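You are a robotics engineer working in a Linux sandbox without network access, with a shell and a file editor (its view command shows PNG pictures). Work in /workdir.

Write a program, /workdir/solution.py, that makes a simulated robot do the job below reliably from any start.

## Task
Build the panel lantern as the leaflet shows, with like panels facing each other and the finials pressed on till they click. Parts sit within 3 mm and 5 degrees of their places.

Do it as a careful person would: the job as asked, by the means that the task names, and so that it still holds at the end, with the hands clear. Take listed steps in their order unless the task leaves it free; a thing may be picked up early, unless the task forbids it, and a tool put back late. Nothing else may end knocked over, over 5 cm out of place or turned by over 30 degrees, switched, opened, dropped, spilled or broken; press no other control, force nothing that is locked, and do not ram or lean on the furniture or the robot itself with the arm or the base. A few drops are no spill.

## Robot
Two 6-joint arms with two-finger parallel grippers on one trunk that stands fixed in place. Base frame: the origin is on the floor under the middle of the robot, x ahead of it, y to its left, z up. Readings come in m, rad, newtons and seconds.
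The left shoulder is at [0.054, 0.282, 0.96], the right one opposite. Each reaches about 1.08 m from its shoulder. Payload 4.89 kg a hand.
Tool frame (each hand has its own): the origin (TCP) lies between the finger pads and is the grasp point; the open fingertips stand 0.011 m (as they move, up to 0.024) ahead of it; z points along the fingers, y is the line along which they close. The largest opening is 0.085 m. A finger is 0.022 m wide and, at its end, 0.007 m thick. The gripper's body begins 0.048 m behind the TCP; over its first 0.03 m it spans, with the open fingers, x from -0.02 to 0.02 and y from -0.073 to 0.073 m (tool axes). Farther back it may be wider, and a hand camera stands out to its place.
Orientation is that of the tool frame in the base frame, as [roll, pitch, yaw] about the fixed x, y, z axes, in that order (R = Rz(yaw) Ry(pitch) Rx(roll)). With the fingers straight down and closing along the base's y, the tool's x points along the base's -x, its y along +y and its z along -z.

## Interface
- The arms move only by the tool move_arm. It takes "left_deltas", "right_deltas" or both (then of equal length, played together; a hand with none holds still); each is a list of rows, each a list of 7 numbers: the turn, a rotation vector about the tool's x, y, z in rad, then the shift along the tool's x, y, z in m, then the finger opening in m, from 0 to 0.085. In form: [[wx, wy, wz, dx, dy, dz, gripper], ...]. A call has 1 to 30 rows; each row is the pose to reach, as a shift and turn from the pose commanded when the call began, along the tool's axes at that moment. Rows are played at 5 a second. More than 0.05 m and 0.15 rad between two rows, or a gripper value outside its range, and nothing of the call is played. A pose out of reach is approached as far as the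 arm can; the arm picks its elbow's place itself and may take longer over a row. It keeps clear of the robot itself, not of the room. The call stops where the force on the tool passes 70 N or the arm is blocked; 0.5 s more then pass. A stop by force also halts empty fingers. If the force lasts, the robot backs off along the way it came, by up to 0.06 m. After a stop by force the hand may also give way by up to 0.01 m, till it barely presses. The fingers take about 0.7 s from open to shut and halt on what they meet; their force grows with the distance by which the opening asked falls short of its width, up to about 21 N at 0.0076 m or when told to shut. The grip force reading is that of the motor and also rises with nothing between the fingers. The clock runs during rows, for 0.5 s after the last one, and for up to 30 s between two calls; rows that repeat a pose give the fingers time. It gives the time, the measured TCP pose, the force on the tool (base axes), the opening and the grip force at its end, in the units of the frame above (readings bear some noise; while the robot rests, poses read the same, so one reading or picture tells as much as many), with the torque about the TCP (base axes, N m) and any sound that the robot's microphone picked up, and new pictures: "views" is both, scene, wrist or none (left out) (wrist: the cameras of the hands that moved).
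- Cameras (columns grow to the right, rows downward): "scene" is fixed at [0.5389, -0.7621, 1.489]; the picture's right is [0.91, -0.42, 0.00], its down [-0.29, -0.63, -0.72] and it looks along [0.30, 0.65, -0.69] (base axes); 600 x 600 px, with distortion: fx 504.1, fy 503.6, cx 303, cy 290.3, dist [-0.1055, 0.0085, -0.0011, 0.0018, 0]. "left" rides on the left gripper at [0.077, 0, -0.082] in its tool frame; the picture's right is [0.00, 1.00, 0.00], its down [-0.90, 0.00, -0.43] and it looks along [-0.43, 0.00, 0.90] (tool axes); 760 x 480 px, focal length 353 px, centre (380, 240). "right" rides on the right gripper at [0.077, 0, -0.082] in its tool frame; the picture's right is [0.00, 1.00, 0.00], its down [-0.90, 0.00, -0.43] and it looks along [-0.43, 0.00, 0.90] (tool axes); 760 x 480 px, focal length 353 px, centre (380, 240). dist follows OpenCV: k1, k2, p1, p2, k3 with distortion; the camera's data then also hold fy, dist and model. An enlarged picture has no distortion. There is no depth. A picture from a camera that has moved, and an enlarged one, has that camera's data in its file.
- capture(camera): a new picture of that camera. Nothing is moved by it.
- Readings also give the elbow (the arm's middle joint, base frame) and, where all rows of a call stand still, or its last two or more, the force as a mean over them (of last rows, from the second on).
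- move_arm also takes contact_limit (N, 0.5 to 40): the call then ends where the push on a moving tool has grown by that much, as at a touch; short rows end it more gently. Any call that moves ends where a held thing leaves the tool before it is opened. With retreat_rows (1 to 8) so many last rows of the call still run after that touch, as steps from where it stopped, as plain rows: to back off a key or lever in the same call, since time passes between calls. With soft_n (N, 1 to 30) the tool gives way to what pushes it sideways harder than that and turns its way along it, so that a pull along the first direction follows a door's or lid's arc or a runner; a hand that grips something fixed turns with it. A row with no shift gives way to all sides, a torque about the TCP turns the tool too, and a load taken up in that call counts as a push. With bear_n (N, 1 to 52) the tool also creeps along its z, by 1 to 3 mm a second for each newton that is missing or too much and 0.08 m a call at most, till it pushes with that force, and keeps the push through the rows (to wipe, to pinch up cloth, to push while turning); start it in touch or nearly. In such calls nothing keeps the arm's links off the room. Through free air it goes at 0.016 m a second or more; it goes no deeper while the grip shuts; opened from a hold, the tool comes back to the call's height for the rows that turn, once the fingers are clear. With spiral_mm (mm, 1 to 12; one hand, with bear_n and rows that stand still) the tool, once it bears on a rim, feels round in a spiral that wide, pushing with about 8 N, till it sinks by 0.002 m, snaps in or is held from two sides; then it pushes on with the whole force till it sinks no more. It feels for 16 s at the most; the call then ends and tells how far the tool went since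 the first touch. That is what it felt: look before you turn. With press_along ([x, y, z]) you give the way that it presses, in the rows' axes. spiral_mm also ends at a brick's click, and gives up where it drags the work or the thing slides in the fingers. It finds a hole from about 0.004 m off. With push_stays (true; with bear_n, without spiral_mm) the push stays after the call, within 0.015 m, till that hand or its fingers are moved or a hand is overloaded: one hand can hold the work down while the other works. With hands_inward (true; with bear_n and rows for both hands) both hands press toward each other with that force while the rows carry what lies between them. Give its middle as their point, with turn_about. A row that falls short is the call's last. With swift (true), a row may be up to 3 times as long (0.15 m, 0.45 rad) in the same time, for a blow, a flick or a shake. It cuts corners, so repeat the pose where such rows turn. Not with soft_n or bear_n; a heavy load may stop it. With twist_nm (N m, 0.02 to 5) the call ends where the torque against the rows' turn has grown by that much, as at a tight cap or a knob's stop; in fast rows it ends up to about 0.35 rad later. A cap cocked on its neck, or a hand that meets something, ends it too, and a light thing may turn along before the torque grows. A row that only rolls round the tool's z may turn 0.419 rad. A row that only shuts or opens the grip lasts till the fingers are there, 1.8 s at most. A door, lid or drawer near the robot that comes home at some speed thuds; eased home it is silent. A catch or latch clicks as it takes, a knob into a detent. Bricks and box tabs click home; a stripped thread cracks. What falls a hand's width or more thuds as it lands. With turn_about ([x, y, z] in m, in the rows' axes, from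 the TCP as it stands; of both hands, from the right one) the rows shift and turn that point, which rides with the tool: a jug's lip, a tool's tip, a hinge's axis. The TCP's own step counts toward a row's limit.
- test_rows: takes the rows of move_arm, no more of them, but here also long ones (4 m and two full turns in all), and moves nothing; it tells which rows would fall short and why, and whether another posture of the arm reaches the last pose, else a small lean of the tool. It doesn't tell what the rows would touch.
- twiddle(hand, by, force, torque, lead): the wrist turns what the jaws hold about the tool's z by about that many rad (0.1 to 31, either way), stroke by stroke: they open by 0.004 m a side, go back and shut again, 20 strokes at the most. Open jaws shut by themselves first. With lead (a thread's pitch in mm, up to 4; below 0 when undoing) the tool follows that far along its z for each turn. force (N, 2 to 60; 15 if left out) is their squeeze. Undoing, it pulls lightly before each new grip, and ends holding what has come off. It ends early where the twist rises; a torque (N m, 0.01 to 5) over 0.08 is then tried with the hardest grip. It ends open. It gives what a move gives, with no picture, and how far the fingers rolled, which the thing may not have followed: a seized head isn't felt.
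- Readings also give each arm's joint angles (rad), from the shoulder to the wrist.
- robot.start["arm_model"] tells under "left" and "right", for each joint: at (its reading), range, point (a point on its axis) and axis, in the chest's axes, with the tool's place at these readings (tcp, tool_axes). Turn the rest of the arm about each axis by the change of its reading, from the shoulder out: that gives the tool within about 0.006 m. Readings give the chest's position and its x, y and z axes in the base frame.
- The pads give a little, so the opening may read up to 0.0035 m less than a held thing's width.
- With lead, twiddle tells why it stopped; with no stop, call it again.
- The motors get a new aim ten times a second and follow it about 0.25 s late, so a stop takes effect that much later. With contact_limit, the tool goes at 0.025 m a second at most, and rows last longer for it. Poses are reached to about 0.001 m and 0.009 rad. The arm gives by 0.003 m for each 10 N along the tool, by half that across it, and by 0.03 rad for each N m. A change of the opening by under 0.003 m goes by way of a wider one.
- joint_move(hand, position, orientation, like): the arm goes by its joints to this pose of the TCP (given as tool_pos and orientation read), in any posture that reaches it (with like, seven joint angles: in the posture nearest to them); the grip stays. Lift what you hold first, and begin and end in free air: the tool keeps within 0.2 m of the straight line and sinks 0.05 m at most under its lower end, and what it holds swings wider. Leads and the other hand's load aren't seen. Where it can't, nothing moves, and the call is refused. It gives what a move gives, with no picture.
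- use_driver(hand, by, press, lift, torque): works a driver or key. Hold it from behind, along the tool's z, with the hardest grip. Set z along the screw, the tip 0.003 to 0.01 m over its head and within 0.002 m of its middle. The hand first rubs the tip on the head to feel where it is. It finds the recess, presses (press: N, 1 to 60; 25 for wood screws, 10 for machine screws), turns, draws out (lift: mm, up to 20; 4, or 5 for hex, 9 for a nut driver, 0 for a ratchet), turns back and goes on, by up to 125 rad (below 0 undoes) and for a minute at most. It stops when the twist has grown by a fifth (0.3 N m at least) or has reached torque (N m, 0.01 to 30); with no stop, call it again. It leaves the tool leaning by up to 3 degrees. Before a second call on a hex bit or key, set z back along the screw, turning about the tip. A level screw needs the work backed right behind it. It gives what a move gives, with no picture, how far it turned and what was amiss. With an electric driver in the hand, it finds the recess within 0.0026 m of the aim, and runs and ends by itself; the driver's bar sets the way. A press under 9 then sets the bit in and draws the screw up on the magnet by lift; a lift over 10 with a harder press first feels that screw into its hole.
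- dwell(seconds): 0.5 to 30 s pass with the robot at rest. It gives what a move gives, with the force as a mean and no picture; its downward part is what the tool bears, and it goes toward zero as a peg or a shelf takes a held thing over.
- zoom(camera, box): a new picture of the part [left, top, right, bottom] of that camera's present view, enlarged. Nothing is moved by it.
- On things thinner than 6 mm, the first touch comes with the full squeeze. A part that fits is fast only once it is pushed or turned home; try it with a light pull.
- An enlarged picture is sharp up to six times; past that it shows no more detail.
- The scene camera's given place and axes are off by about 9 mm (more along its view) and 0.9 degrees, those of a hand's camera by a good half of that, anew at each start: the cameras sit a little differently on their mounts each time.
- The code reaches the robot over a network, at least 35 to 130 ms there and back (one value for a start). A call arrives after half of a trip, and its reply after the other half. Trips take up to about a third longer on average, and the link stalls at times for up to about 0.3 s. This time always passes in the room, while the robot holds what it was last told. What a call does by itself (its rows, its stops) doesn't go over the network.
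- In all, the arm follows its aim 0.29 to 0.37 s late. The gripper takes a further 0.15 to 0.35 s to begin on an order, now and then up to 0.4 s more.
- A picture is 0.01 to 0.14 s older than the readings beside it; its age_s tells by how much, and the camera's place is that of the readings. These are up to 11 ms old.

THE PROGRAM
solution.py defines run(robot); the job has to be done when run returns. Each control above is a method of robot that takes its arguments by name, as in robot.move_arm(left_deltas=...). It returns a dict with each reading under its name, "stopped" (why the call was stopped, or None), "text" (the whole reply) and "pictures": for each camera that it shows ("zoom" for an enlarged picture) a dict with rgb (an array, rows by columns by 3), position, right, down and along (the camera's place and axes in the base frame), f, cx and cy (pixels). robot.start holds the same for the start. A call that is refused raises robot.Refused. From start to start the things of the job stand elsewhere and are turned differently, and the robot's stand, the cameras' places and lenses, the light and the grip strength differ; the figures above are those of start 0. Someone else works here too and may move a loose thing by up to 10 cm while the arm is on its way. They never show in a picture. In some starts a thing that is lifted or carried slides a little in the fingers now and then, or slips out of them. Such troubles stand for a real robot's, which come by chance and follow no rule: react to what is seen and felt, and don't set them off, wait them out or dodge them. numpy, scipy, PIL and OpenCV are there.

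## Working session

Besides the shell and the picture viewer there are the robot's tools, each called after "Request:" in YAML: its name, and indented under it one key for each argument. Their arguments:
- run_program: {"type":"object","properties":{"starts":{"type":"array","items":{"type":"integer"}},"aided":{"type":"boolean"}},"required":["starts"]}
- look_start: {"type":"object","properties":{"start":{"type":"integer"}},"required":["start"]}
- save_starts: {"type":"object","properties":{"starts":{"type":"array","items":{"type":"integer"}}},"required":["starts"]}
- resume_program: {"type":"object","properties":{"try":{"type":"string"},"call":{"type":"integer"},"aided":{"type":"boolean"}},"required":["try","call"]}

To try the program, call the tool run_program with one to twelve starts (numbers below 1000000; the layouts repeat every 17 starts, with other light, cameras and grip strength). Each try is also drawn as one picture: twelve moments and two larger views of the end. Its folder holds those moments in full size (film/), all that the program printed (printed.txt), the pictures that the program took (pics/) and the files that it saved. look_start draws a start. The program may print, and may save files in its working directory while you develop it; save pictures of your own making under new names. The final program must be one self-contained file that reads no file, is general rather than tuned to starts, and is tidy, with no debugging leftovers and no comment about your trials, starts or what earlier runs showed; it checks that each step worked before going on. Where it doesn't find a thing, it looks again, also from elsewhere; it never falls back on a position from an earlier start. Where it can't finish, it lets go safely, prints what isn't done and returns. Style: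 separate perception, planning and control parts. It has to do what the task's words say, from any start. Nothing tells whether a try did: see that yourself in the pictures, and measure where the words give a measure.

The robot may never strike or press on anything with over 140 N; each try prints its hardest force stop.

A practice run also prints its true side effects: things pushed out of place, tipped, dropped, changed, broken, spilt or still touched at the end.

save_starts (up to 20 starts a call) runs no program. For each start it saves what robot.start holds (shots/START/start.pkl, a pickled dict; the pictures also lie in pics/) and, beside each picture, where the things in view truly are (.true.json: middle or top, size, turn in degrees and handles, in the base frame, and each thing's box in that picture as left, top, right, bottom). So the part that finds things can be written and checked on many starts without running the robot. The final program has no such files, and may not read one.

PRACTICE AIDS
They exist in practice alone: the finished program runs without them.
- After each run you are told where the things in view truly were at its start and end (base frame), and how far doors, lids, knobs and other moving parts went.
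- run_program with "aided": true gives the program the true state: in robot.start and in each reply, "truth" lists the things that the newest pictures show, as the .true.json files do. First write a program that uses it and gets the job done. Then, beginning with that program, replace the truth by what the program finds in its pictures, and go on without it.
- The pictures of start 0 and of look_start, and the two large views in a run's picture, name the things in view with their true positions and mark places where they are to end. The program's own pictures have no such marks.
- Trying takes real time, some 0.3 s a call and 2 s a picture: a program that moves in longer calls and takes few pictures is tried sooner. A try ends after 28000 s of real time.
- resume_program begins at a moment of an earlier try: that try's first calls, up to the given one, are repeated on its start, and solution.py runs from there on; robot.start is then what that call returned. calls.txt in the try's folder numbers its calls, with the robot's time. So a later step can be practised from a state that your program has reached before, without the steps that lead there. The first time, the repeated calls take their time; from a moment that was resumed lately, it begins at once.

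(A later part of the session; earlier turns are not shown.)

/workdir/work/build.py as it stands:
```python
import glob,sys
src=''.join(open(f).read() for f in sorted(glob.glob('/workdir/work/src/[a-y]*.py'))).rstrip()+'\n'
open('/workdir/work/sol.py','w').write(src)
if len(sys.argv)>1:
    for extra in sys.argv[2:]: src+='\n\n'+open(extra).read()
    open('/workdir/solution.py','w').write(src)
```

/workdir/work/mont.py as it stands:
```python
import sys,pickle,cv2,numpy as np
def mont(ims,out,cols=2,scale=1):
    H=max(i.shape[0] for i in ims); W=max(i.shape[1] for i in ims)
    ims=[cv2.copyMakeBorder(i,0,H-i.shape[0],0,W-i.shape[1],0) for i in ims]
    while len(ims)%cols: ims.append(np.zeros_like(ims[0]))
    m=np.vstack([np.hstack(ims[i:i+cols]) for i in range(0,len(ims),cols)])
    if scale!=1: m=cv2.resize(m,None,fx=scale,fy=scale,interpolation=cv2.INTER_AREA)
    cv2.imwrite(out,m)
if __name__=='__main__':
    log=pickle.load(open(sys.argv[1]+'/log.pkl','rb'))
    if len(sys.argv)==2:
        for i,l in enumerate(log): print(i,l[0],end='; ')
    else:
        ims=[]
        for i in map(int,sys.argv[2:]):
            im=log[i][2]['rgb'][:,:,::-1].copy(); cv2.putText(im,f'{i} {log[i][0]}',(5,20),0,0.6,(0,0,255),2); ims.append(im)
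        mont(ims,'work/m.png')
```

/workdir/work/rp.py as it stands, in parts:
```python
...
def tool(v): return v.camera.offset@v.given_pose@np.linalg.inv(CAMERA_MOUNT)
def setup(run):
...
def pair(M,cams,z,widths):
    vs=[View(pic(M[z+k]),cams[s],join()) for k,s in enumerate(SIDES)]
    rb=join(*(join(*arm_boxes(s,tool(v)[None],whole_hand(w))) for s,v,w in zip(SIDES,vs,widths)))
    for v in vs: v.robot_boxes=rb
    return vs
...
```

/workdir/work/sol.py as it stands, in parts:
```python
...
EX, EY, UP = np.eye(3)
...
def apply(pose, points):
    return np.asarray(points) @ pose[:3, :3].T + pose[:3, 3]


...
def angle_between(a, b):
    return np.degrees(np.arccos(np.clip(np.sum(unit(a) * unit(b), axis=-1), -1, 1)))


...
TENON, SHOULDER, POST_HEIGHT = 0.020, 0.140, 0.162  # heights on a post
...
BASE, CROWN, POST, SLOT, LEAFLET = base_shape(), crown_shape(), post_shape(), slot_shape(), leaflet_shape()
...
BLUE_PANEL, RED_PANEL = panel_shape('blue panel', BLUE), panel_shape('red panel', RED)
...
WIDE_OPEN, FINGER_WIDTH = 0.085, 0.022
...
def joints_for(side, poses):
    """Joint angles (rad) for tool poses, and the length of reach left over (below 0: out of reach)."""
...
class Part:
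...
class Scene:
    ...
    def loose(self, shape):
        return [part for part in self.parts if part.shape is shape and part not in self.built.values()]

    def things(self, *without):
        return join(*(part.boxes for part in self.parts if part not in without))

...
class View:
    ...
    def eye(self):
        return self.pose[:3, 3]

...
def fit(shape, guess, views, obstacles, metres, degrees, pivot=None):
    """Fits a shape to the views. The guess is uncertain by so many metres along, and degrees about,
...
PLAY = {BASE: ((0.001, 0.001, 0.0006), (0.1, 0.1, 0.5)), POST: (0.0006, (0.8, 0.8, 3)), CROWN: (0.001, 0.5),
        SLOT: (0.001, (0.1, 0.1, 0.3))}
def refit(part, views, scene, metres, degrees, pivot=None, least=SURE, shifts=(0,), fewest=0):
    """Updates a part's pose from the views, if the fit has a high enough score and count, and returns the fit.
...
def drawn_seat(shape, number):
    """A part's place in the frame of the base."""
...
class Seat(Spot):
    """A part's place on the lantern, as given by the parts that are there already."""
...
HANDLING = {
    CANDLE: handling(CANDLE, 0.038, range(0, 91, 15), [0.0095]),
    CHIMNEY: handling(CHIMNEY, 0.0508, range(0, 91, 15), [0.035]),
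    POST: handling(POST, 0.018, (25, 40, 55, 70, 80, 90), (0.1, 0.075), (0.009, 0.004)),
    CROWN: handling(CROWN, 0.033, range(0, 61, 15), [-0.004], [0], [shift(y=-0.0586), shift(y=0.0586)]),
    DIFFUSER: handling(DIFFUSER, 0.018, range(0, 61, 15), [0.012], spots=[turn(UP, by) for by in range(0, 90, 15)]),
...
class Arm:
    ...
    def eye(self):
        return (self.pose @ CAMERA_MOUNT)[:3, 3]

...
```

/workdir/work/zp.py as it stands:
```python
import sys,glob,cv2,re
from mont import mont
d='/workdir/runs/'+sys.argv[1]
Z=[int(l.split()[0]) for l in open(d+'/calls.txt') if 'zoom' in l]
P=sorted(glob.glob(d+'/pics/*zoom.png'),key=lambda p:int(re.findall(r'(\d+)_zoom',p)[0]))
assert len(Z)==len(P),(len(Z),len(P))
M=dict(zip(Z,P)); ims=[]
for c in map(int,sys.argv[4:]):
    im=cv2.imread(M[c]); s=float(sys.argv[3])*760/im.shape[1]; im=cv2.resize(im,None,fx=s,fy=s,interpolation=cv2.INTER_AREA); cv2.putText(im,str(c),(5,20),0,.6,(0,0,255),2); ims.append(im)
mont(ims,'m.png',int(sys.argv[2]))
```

```bash
cd /workdir/work; python3 zp.py 044_start1309 2 1.0 160 161 181 182 187 188 191 192 197 198 202 203
```

```text
(no output)
```

View /workdir/work/m.png

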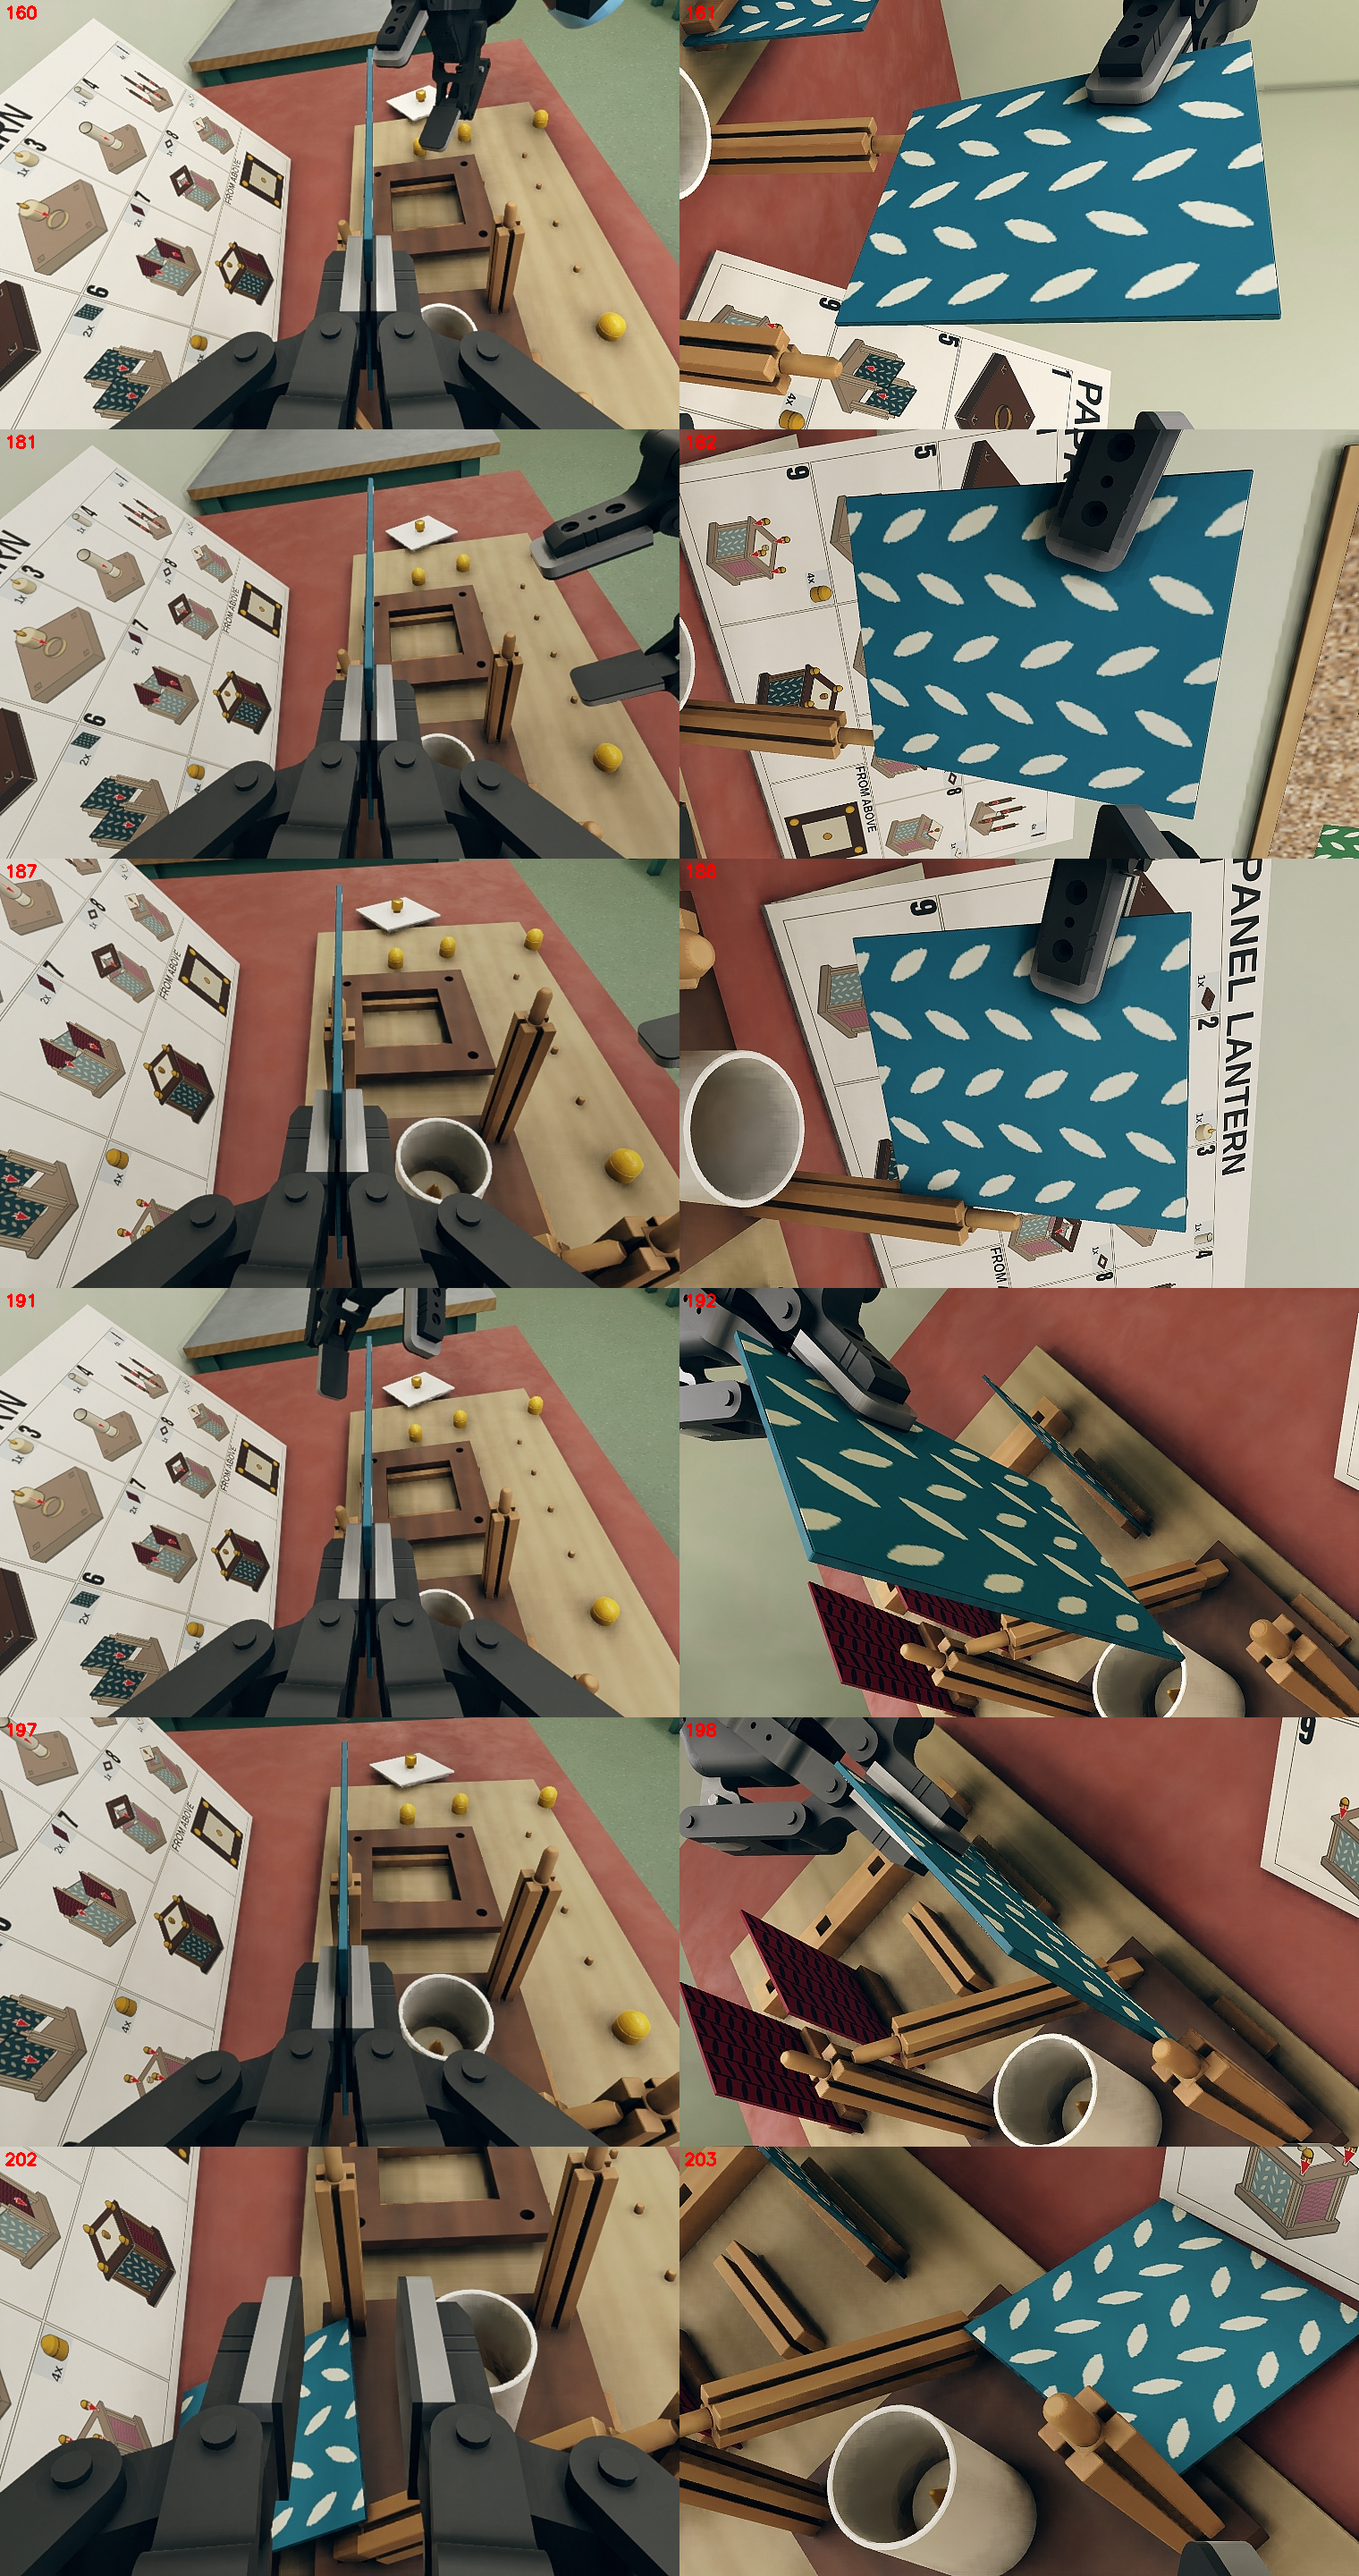

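```bash
cd /workdir/work/src; sed -n 1,214p b_parts.py | grep -v '^$' | head -190; grep -n "class Search" -A32 *.py
```

```text
# ======================================================================================
# The kit: shapes of the parts and the plan of the board
# ======================================================================================
PLAIN, PALE, BROWN, DARK, WHITE, GOLD, BLUE, RED = range(8)  # materials; a plain edge may have any colour
class Shape:
    """A part's solid (boxes) and its edges. Its frame is in the middle of its underside, z up."""
    def __init__(self, name, hue, symmetry, spacing=0.003):
        self.name, self.hue, self.spacing = name, hue, spacing
        self.turns = np.array([turn(UP, 360 * k / symmetry) for k in range(symmetry)])
        self.boxes = join()
        self.creases = np.zeros((0, 14))  # point, tangent, two face normals, sharp, hue
        self.flanks = np.zeros((0, 5))  # radius, height, radial and axial normal, hue
    @property
    def height(self):
        return corners(self.boxes)[:, 2].max()
    def reversible(self):
        """Declares the part to be the same upside down."""
        self.turns = np.concatenate([self.turns, self.turns @ shift(z=self.height) @ turn(EX, 180)])
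        return self
    def solid(self, *boxes):
        self.boxes = join(self.boxes, *boxes)
        return self
    def edge(self, points, tangents, normals_a, normals_b, hue, sharp=True):
        columns = np.broadcast_arrays(points, tangents, normals_a, normals_b)
        self.creases = np.vstack([self.creases, np.hstack([*columns, np.tile([sharp, hue], (len(points), 1))])])
        return self
    def line(self, a, b, normal_a, normal_b, hue=PLAIN, spacing=None):
        a, b = np.array(a), np.array(b)
        count = max(2, round(np.linalg.norm(b - a) / (spacing or self.spacing)))
        return self.edge(a + np.outer((np.arange(count) + 0.75) / (count + 0.5), b - a), unit(b - a),
                         normal_a, normal_b, hue)
    def rim(self, half, height, facing, hue=PLAIN, centre=(0, 0), hole=False, spacing=None):
        """The four edges of a level rectangle whose face looks up (facing 1) or down (-1)."""
        middle, half = np.array([*centre, height]), np.r_[half * np.ones(2), 0]
        for out, along in ((EX, EY), (-EX, EY), (EY, EX), (-EY, EX)):
            self.line(middle + (out - along) * half, middle + (out + along) * half, facing * UP,
                      -out if hole else out, hue, spacing)
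        return self
    def slab(self, half, low, high, hue=PLAIN, underside=True):
        hx, hy = half * np.ones(2)
        self.solid(block((-hx, hx), (-hy, hy), (low, high))).rim(half, high, 1, hue)
        if underside:
            self.rim(half, low, -1, hue)
        for sx, sy in itertools.product((-1, 1), repeat=2):
            if high - low > 0.008:
                self.line((sx * hx, sy * hy, low), (sx * hx, sy * hy, high), sx * EX, sy * EY, hue)
        return self
    def circle(self, radius, height, below, above, hue, sharp=True, centre=(0, 0)):
        """A round edge between two faces, whose normals are given as (radial, axial)."""
        angles = np.linspace(0, 2 * np.pi, max(12, round(2 * np.pi * radius / min(self.spacing, 0.004))), False)
        out = np.c_[np.cos(angles), np.sin(angles), 0 * angles]
        return self.edge(radius * out + [*centre, height], np.cross(UP, out), below[0] * out + below[1] * UP,
                         above[0] * out + above[1] * UP, hue, sharp)
    def lathe(self, profile, hue):
        """A turned surface from (radius, height) points that run upward."""
        profile = np.array(profile)
        steps = np.diff(profile, axis=0)
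        normals = unit(steps[:, ::-1] * [1, -1])
        for start, step, normal in zip(profile, steps, normals):
            count = max(1, round(np.linalg.norm(step) / self.spacing))
            if abs(normal[0]) > 0.2:
                points = start + np.outer((np.arange(count) + 0.5) / count, step)
                self.flanks = np.vstack([self.flanks, np.c_[points, np.tile([*normal, hue], (count, 1))]])
        for (radius, height), below, above in zip(profile[1:], normals, normals[1:]):
            self.circle(radius, height, below, above, hue, sharp=below @ above < 0.5)
        return self
    def outline(self, eye):
        """The edge points that face the eye, each with the normal of its plane of sight (outward at
        the silhouette), its hue and whether it is on the silhouette."""
        points, tangents, a, b = (self.creases[:, k:k + 3] for k in (0, 3, 6, 9))
        sight = unit(eye - points)
        shows_a, shows_b = np.sum(a * sight, 1) > 0, np.sum(b * sight, 1) > 0
        outer = shows_a != shows_b
        normals = np.cross(tangents, sight)
        keep = (outer | (shows_a & (self.creases[:, 12] > 0))) & (np.linalg.norm(normals, axis=1) > 0.2)
        normals = unit(normals) * np.sign(np.sum(normals * (a + b), 1) + 1e-12)[:, None]
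        found = [np.c_[points, normals, self.creases[:, 13], outer][keep]]
        radius, height, radial, axial, hue = self.flanks.T
        cosine = (radial * radius - axial * (eye[2] - height)) / (radial * np.hypot(*eye[:2]) + 1e-9)
        for side in (-1, 1):
            angle = np.arctan2(eye[1], eye[0]) + side * np.arccos(np.clip(cosine, -1, 1))
            c, s = np.cos(angle), np.sin(angle)
            found.append(np.c_[radius * c, radius * s, height, radial * c, radial * s, axial, hue,
                               np.ones_like(c)][abs(cosine) < 0.9])
        found = np.vstack(found)
        return found[:, :3], found[:, 3:6], found[:, 6].astype(int), found[:, 7] > 0
PITCH = 0.058  # from the lantern's axis to the posts, in x and in y
QUADRANTS = ((1, -1), (1, 1), (-1, -1), (-1, 1))
TENON, SHOULDER, POST_HEIGHT = 0.020, 0.140, 0.162  # heights on a post
PANEL_WIDTH, PANEL_HEIGHT, PANEL_THICKNESS = 0.105, 0.119, 0.0024
RING_HEIGHT, CROWN_HEIGHT, PLUG_HEIGHT, SLOT_DEPTH = 0.008, 0.010, 0.008, 0.022
def base_shape():
    """The base has its frame on its top face."""
    shape = Shape('base', DARK, 4, 0.006).rim(0.075, 0, 1)
    shape.solid(block((-0.075, 0.075), (-0.075, 0.075), (-0.026, 0)), drum(0.0225, 0, RING_HEIGHT))
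    for quadrant in QUADRANTS:
        shape.rim(0.0066, 0, 1, centre=np.multiply(quadrant, PITCH), hole=True, spacing=0.003)
    return shape
def crown_shape():
    shape = Shape('crown', DARK, 4, 0.006)
    for height, facing in ((0, -1), (CROWN_HEIGHT, 1)):
        shape.rim(0.075, height, facing).rim(0.0422, height, facing, hole=True)
        for quadrant in QUADRANTS:
            shape.circle(0.005, height, (-1, 0), (0, facing), PLAIN, centre=np.multiply(quadrant, PITCH))
    return shape.solid(*carried(block((-0.075, 0.075), (0.042, 0.075), (0, CROWN_HEIGHT)), shape.turns)).reversible()
def post_shape():
    shape = Shape('post', BROWN, 4, 0.005).slab(0.006, 0, TENON).slab(0.009, TENON, SHOULDER)
    for quarter, side in itertools.product(shape.turns, (-1, 1)):
        ends = apply(quarter, [(0.009, side * 0.0018, TENON), (0.009, side * 0.0018, SHOULDER)])
        shape.line(*ends, quarter[:3, 0], quarter[:3, 0], spacing=0.008)
    shape.spacing = 0.002
    shape.lathe([(0.004, SHOULDER), (0.004, 0.158), (0.00275, POST_HEIGHT), (0, POST_HEIGHT)], PLAIN)
    return shape.solid(drum(0.004, SHOULDER, POST_HEIGHT))
def panel_shape(name, hue):
    half = np.array([PANEL_WIDTH, PANEL_THICKNESS]) / 2
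    return Shape(name, hue, 2, 0.005).slab(half, 0, PANEL_HEIGHT, hue).reversible()
def slot_shape():
    """The pair of strips between which a panel stands in the rack."""
    shape = Shape('slot', BROWN, 2, 0.004)
    for middle in (-0.0057, 0.0057):
        shape.solid(box((0, middle, SLOT_DEPTH / 2), (0.09, 0.0074, SLOT_DEPTH)))
        shape.rim((0.045, 0.0037), SLOT_DEPTH, 1, centre=(0, middle))
    return shape
def candle_shape():
    """The candle's side takes the colour of what it stands on, so only its top counts as white."""
    shape = Shape('candle', WHITE, 24).lathe([(0, 0), (0.019, 0), (0.019, 0.0216)], PLAIN)
    shape.circle(0.019, 0.0216, (1, 0), (0, 1), WHITE)
    shape.spacing = 0.002
    shape.lathe([(0.003, 0.0245), (0.0049, 0.0294), (0.0008, 0.0425)], GOLD)
    return shape.solid(drum(0.019, 0, 0.0216), box((0, 0, 0.0323), (0.005, 0.005, 0.0214)))
def chimney_shape():
    shape = Shape('chimney', WHITE, 24, 0.004).lathe([(0, 0), (0.0254, 0), (0.0254, 0.0748), (0, 0.0748)], WHITE)
    shape.circle(0.023, 0.0748, (-1, 0), (0, 1), PLAIN).circle(0.023, 0, (0, -1), (-1, 0), PLAIN)
    return shape.solid(drum(0.0254, 0, 0.0748)).reversible()
def diffuser_shape():
    shape = Shape('diffuser', WHITE, 4, 0.004).slab(0.046, PLUG_HEIGHT, 0.0097, WHITE)
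    shape.spacing = 0.002
    shape.lathe([(0.006, 0.016), (0.0089, 0.016), (0.0089, 0.027), (0, 0.027)], GOLD)
    return shape.solid(block((-0.041, 0.041), (-0.041, 0.041), (0, PLUG_HEIGHT)), drum(0.0089, 0.016, 0.027))
def finial_shape():
    profile = [(0, 0), (0.01, 0), (0.01, 0.0167), (0.0062, 0.0224), (0.0025, 0.0248), (0, 0.0248)]
    shape = Shape('finial', GOLD, 24, 0.002).lathe(profile, GOLD)
    return shape.solid(drum(0.01, 0, 0.018), box((0, 0, 0.0214), (0.005, 0.005, 0.0068)))
def leaflet_shape():
    """The leaflet leans back from its lower edge, whose middle is its origin."""
    slope = turn(EY, 36)
    shape = Shape('leaflet', WHITE, 1, 0.008)
    face, top = -slope[:3, 0], 0.3 * slope[:3, 2]
    shape.line(-0.21 * EY, 0.21 * EY, face, -unit(face + slope[:3, 2]), WHITE)
    for side in (-EY, EY):
        shape.line(0.21 * side, 0.21 * side + top, face, unit(0.1 * side - face), WHITE)
    return shape.solid(carried(block((0, 0.004), (-0.21, 0.21), (0, 0.33)), slope),
                       block((0.06, 0.2), (-0.21, 0.21), (0, 0.08)))
BASE, CROWN, POST, SLOT, LEAFLET = base_shape(), crown_shape(), post_shape(), slot_shape(), leaflet_shape()
CANDLE, CHIMNEY, DIFFUSER, FINIAL = candle_shape(), chimney_shape(), diffuser_shape(), finial_shape()
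BLUE_PANEL, RED_PANEL = panel_shape('blue panel', BLUE), panel_shape('red panel', RED)
# The board, in a frame on the middle of the base's top face.
TABLE_LEVEL, BOARD_LEVEL = -0.038, -0.026
TABLE_X, TABLE_Y = (-0.26, 0.28), (-0.62, 0.58)
BOARD_X, BOARD_Y = (-0.195, 0.095), (-0.41, 0.41)
RACK_X = [-0.1495 + 0.065 * k for k in range(4)]
CROWN_REST = shift(-0.005, -0.2, -0.014)
POST_RESTS = [shift(x, 0.3, -0.024) for x in RACK_X]
PANEL_RESTS = [shift(x, 0.19, BOARD_LEVEL) @ turn(UP, 90) for x in RACK_X]
ROOM = join(  # the table, the board, and what may stand beyond the table's ends
    block((TABLE_X[0], 1), (-1.5, 1.5), (-0.3, TABLE_LEVEL)), block(BOARD_X, BOARD_Y, (TABLE_LEVEL, BOARD_LEVEL)),
    block((-1.2, 1), (0.75, 1.5), (-0.2, 1.2)), block((-1.2, 1), (-1.5, -0.78), (-0.2, 1.2)))
HOLDERS = Shape('holders', BROWN, 1).solid(
    block((-0.085, 0.085), (-0.02, 0.02), (BOARD_LEVEL, -0.016)),
    block((-0.02, 0.02), (-0.085, 0.085), (BOARD_LEVEL, -0.016)),
    block((-0.17, 0.066), (0.284, 0.316), (BOARD_LEVEL, -0.004)),
    *(block((-0.09, 0.08), (y - 0.005, y + 0.005), (BOARD_LEVEL, -0.012)) for y in (-0.236, -0.164)),
    *(box((-0.1505, y, -0.022), (0.006, 0.006, 0.008)) for y in (-0.28, -0.22, -0.16, -0.1)))
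e2_paths.py:111:class Search:
e2_paths.py-112-    """Chooses where to try a part next, from where it has been tried in vain."""
e2_paths.py-113-
e2_paths.py-114-    def __init__(self, spread=0.001, play=0.0006):
e2_paths.py-115-        self.play = play
e2_paths.py-116-        self.places = np.random.default_rng(0).standard_t(4, (400, 3)) * [spread, spread, 0]
e2_paths.py-117-        self.weights = np.ones(len(self.places))
e2_paths.py-118-        self.offset = np.zeros(3)
e2_paths.py-119-
e2_paths.py-120-    def rule_out(self, offset):
e2_paths.py-121-        self.weights *= 1 - 0.9 * np.exp(-np.sum((self.places - offset)[:, :2] ** 2, 1) / self.play ** 2 / 2)
e2_paths.py-122-        nearness = np.exp(-np.sum((self.places - self.places[:, None]) ** 2, 2) / self.play ** 2 / 2)
e2_paths.py-123-        self.offset = self.places[np.argmax(nearness @ self.weights)]
e2_paths.py-124-
e2_paths.py-125-
```

```bash
cd /workdir/runs/044_start1313; cat printed.txt; wc -l calls.txt; tail -150 calls.txt | awk '{printf "%s:%s:%s ", $1,$2,substr($4,1,1)}'; ls film; cd /workdir/work/src; grep -n "def refit" -A24 d2_survey.py; grep -n "class Fit" -A16 d1_views.py
```

```text
Trying again: the finial slipped out of the fingers.
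Trying again: the finial cannot be taken straight to its place.
Trying again: the finial cannot be taken straight to its place.
Trying again: the finial cannot be taken straight to its place.
Trying again: the finial cannot be taken straight to its place.
Trying again: the finial cannot be taken straight to its place.
Trying again: the finial cannot be taken straight to its place.
Trying again: the finial cannot be taken straight to its place.
Trying again: the finial cannot be taken straight to its place.
Giving up: the finial could not be fitted.
Not done: finial.
553 calls.txt
404:880.6:m 405:880.6:z 406:885.4:m 407:885.4:z 408:889.3:m 409:889.3:z 410:892.5:m 411:892.5:z 412:895.2:m 413:895.3:z 414:898.4:m 415:898.5:z 416:911.4:m 417:913.9:m 418:916.5:m 419:919.5:m 420:922.8:m 421:925.2:m 422:928.3:m 423:928.3:z 424:933.3:m 425:933.4:z 426:938.0:m 427:938.1:z 428:940.5:m 429:942.5:m 430:942.5:z 431:944.6:m 432:944.6:z 433:947.8:m 434:947.9:z 435:959.1:m 436:963.5:m 437:965.6:m 438:968.2:m 439:971.6:m 440:974.8:m 441:977.2:m 442:982.3:m 443:982.4:z 444:986.2:m 445:986.3:z 446:991.8:m 447:991.9:z 448:994.0:m 449:996.1:m 450:996.1:z 451:998.3:m 452:998.4:z 453:1001.5:m 454:1001.5:z 455:1012.9:m 456:1017.4:m 457:1019.6:m 458:1022.3:m 459:1025.6:m 460:1028.8:m 461:1031.3:m 462:1034.8:m 463:1034.8:z 464:1039.2:m 465:1039.3:z 466:1041.0:m 467:1041.1:z 468:1044.7:m 469:1046.7:m 470:1046.8:z 471:1048.4:m 472:1048.5:z 473:1054.8:m 474:1057.4:m 475:1057.4:z 476:1069.3:m 477:1073.3:m 478:1076.0:m 479:1078.8:m 480:1082.0:m 481:1084.5:m 482:1086.6:m 483:1086.6:z 484:1092.9:m 485:1093.0:z 486:1100.1:m 487:1101.3:m 488:1101.4:z 489:1103.1:m 490:1105.0:m 491:1105.0:z 492:1107.2:m 493:1107.2:z 494:1110.4:m 495:1110.4:z 496:1122.5:m 497:1124.1:m 498:1126.7:m 499:1130.3:m 500:1133.5:m 501:1136.0:m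 502:1140.1:m 503:1140.2:z 504:1142.5:m 505:1142.6:z 506:1147.2:m 507:1147.3:z 508:1151.5:m 509:1151.6:z 510:1156.2:m 511:1156.2:z 512:1160.4:m 513:1160.5:z 514:1177.2:m 515:1178.7:m 516:1181.3:m 517:1184.4:m 518:1187.7:m 519:1190.1:m 520:1193.4:m 521:1193.5:z 522:1197.8:m 523:1197.9:z 524:1201.1:m 525:1201.2:z 526:1202.6:m 527:1204.6:m 528:1204.7:z 529:1208.2:m 530:1208.3:z 531:1212.3:m 532:1212.4:z 533:1214.8:m 534:1217.0:m 535:1217.1:z 536:1220.8:m 537:1222.2:m 538:1224.8:m 539:1230.0:m 540:1234.9:m 541:1235.0:z 542:1235.0:z 543:1236.3:m 544:1237.3:m 545:1241.1:m 546:1242.3:m 547:1243.7:m 548:1245.1:m 549:1247.5:m 550:1247.5:z 551:1247.6:z 552:1252.4:m 553:1256.1:m 00_0s.png
01_51s.png
02_87s.png
03_146s.png
04_211s.png
05_299s.png
06_416s.png
07_580s.png
08_758s.png
09_940s.png
10_1100s.png
11_1256s.png
171:def refit(part, views, scene, metres, degrees, pivot=None, least=SURE, shifts=(0,), fewest=0):
172-    """Updates a part's pose from the views, if the fit has a high enough score and count, and returns the fit.
173-    A close fit is kept unless a looser one, which starts from one of the shifts, is clearly better."""
174-    known, pivot = scene.things(part), frame(part.middle) if pivot is None else pivot
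175-    best = fit(part.shape, part.pose, views, known, metres, degrees, pivot)
176-    bar = best.score + 0.05
177-    for by in shifts:
178-        found = fit(part.shape, moved(part.pose, by), views, known, np.multiply(metres, 2.5),
179-                    np.multiply(degrees, 2.5), moved(pivot, by))
180-        if found.score > bar and found.count > 0.5 * best.count:
181-            best, bar = found, found.score
182-    if best.score > least and best.count >= fewest:
183-        part.pose = best.pose
184-    return best
185-
186-
187:def refit_supports(parts, views, scene):
188-    """Once the posts stand, many views show a mere sliver of the base, which does not fix its place."""
189-    fewest = 90 if (POST, 3) in scene.built else 30
190-    return [refit(part, views, scene, *PLAY[part.shape], part.pose, least=0.35, fewest=fewest * (part is scene.base))
191-            for part in parts]
192-
193-
194:class Fit:
195-    pose: np.ndarray
196-    score: float = 0.0  # share of the silhouette that the pictures bear out
197-    count: int = 0  # edge points in view
198-    information: np.ndarray = field(default_factory=lambda: np.zeros((6, 6)))  # in the pivot's axes
199-
200-    @property
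201-    def refuted(self):
202-        """Whether enough of the part would be in view to tell that it is not there."""
203-        return self.count > 25 and self.score < 0.3
204-
205-
206-def fit(shape, guess, views, obstacles, metres, degrees, pivot=None):
207-    """Fits a shape to the views. The guess is uncertain by so many metres along, and degrees about,
208-    the axes of the pivot (the guess itself unless given)."""
209-    pivot = guess if pivot is None else pivot
210-    sigma = np.r_[np.multiply(metres, np.ones(3)), np.radians(degrees) * np.ones(3)]
```

```bash
cd /workdir/runs/044_start1313; sed -n 330,404p calls.txt | awk '{printf "%s:%s:%s ", $1,$2,substr($4,1,1)}'; cd /workdir/work; python3 zp.py 044_start1313 4 0.6 407 409 413 415 423 425 432 434 443 445 452 454 463 465 472 475 483 485 493 495 503 505 511 513 521 523 530 532 535 541 550 551
```

```text
330:718.4:z 331:718.5:z 332:719.6:m 333:720.7:m 334:724.1:m 335:725.7:m 336:727.5:m 337:729.0:m 338:731.4:m 339:731.4:z 340:731.5:z 341:736.6:m 342:738.6:m 343:738.7:z 344:743.8:m 345:743.8:z 346:746.9:m 347:752.4:m 348:752.4:z 349:756.1:m 350:757.7:m 351:760.3:m 352:763.6:m 353:765.2:m 354:767.6:m 355:768.9:m 356:770.5:m 357:770.6:z 358:776.1:m 359:776.1:z 360:779.4:m 361:779.5:z 362:781.8:m 363:781.8:z 364:786.2:m 365:786.3:z 366:790.2:m 367:790.3:z 368:793.3:m 369:793.4:z 370:796.7:m 371:796.7:z 372:800.3:m 373:803.4:m 374:803.4:z 375:807.1:m 376:808.7:m 377:811.3:m 378:818.1:m 379:819.3:m 380:821.9:m 381:822.0:z 382:822.0:z 383:823.3:m 384:824.3:m 385:827.8:m 386:829.4:m 387:831.3:m 388:832.9:m 389:835.3:m 390:835.4:z 391:835.5:z 392:840.5:m 393:842.3:m 394:842.4:z 395:847.2:m 396:847.2:z 397:856.3:m 398:861.6:m 399:866.2:m 400:869.0:m 401:872.1:m 402:875.3:m 403:877.8:m 404:880.6:m 
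```

View /workdir/work/m.png

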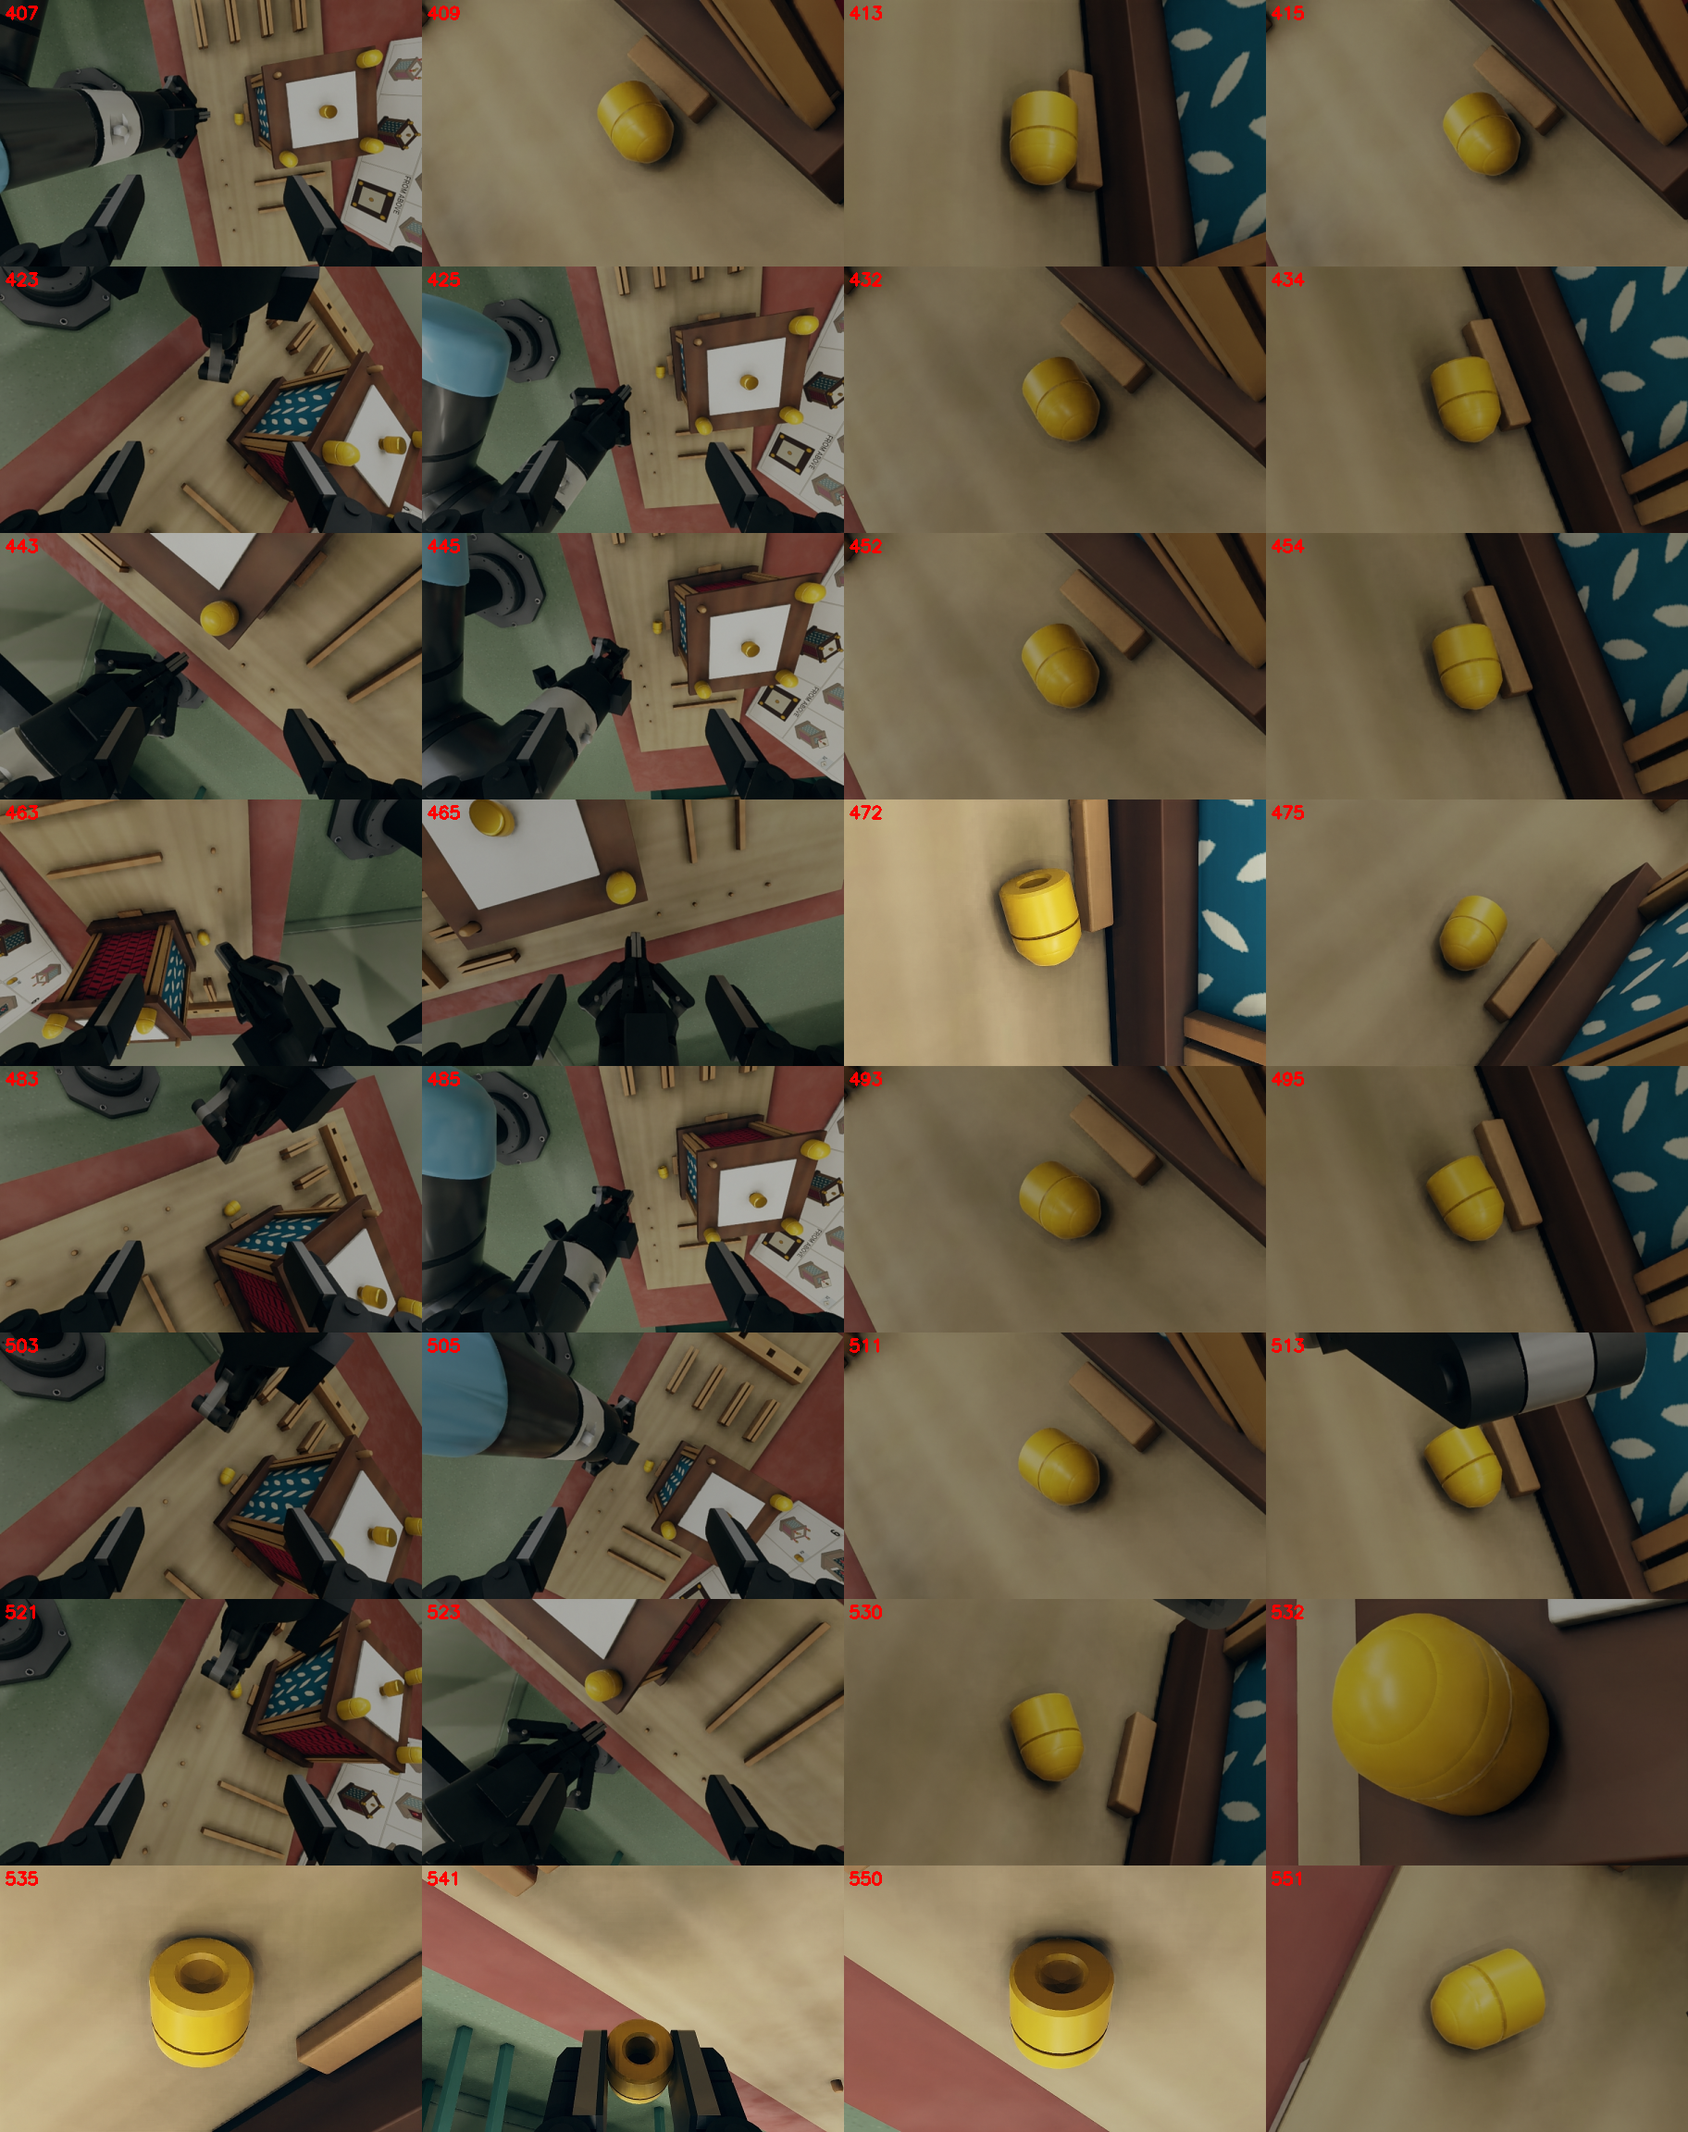

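```bash
cd /workdir/work; python3 build.py; cat t_g2.py; cat > t_h1.py <<'E'
from rp import *
M,cams,sc=setup('044_start1309')
S=sc.site; print(S[:3,3])
for k in range(4):
    p=sc.loose(POST)[0]; p.pose=S@drawn_seat(POST,k); sc.built[POST,k]=p
rel=lambda p:apply(np.linalg.inv(S),p)*1000
seat=Seat(sc,BLUE_PANEL,0)
panel=Part(BLUE_PANEL,np.eye(4)); sc.parts.append(panel)
grip=None
for z in (160,181,187,191,197):
    vs=pair(M,cams,z,(0.002,WIDE_OPEN)); T=tool(vs[0])
    print(z,'tool',rel(T[:3,3]),'axes',np.round(S[:3,:3].T@T[:3,:3],3).T.tolist(),'slack',joints_for('left',T)[1]*1000)
    if grip is None:
        best=None
        for g in HANDLING[BLUE_PANEL].grips:
            P=T@np.linalg.inv(g)
            if P[2,2]>0.98 and abs(rel(P[:3,3])[2]-149)<4 and abs(rel(P[:3,3])[1])<5: print(' cand',rel(P[:3,3]),angle_between(g[:3,2],-UP),g[:3,3]*1000,angle_between(P[:3,2],UP)); best=g
        grip=best
    panel.pose=T@np.linalg.inv(grip)
    for k in (0,1):
        p=sc.built[POST,k]; f=fit(POST,p.pose,vs,sc.things(p),*PLAY[POST],p.pose); print('  post',k,'%.2f/%d'%(f.score,f.count),rel(apply(f.pose,SHOULDER*UP)))
    f=refit(panel,vs,sc,(0.003, 0.001, 0.003), (1.5, 5, 1.5),T,0.3)
    grip=np.linalg.solve(panel.pose,T)
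    print('  panel %.2f/%d'%(f.score,f.count),'corners',rel(apply(panel.pose,[(-.0525,0,0),(.0525,0,0)])).round(1).tolist(),'grip tilt %.1f'%angle_between(grip[:3,2],-UP),grip[:3,3]*1000)
E
python3 t_h1.py; grep -n "^PLAY" -A2 src/*.py
```

```text
from rp import *
rng=np.random.default_rng(0)
for trial in range(10):
    M,cams,sc=setup('038_start1201'); Z=list(M); prs=[z for z in Z if z+1 in M]
    posts=sc.loose(POST); sc.parts.append(Part(CHIMNEY,sc.site.copy())); sc.parts.append(Part(CROWN,sc.site@CROWN_REST))
    rel=lambda p:(p-sc.site[:3,3])*1000
    for k in range(4):
        p=posts[3-k]; p.pose=sc.base.pose@drawn_seat(POST,k); sc.built[POST,k]=p
    sc.base.pose=sc.base.pose@displacement(rng.normal(size=6)*[3e-4,3e-4,2e-4,0,0,.002])
    seat=Seat(sc,BLUE_PANEL,0); pan=sc.loose(RED_PANEL)[2]; pan.shape=BLUE_PANEL; lean=2.5 if trial%2 else 2.8
    for z,idx in ((178,0),(184,3)):
        vs=pair(M,cams,z,(0.002,0.085))
        if trial==0: print('raw',(vs[0].given_pose@np.linalg.inv(CAMERA_MOUNT))[:3,3]*1000)
        pan.pose=seat.track(0.03,3.2)[idx] if idx==0 else tool(vs[0])@np.linalg.inv(grip)
        if idx==3:
            for p in seat.posts: p.pose=seat.leaning(lean,seat.home)@p.pose
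        fs=refit_supports(seat.supports,vs,sc)
        f=refit(pan,vs,sc,(0.0013, 0.0005, 0.0013), (0.7, 1.5, 1),tool(vs[0]),0.35,[-l*UP for l in (0.002, 0.01, 0.018, 0.026)])
        if f.score<.45: f=refit(pan,vs,sc,(0.003,0.001,0.003),(1.5,5,1.5),tool(vs[0]),0.35)
        print(z,'base %.2f/%d'%(fs[0].score,fs[0].count),rel(sc.base.pose[:3,3]),'home',rel(seat.home[:3,3]),'panel %.2f/%d'%(f.score,f.count),rel(pan.pose[:3,3]),'span %.1f'%(1000*np.linalg.norm(np.subtract(*seat.tops))),end=' | ')
        grip=np.linalg.solve(pan.pose,tool(vs[0]))
    print()
src/d2_survey.py:167:PLAY = {BASE: ((0.001, 0.001, 0.0006), (0.1, 0.1, 0.5)), POST: (0.0006, (0.8, 0.8, 3)), CROWN: (0.001, 0.5),
src/d2_survey.py-168-        SLOT: (0.001, (0.1, 0.1, 0.3))}
src/d2_survey.py-169-Traceback (most recent call last):
  File "/workdir/work/t_h1.py", line 2, in <module>
    M,cams,sc=setup('044_start1309')
              ~~~~~^^^^^^^^^^^^^^^^^
  File "/workdir/work/rp.py", line 28, in setup
    poses=calibrate(vs,sc.site,carried(racked,np.linalg.inv(sc.site))); sc.lay_out(poses[BASE])
                                                                                   ~~~~~^^^^^^
TypeError: 'NoneType' object is not subscriptable
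```

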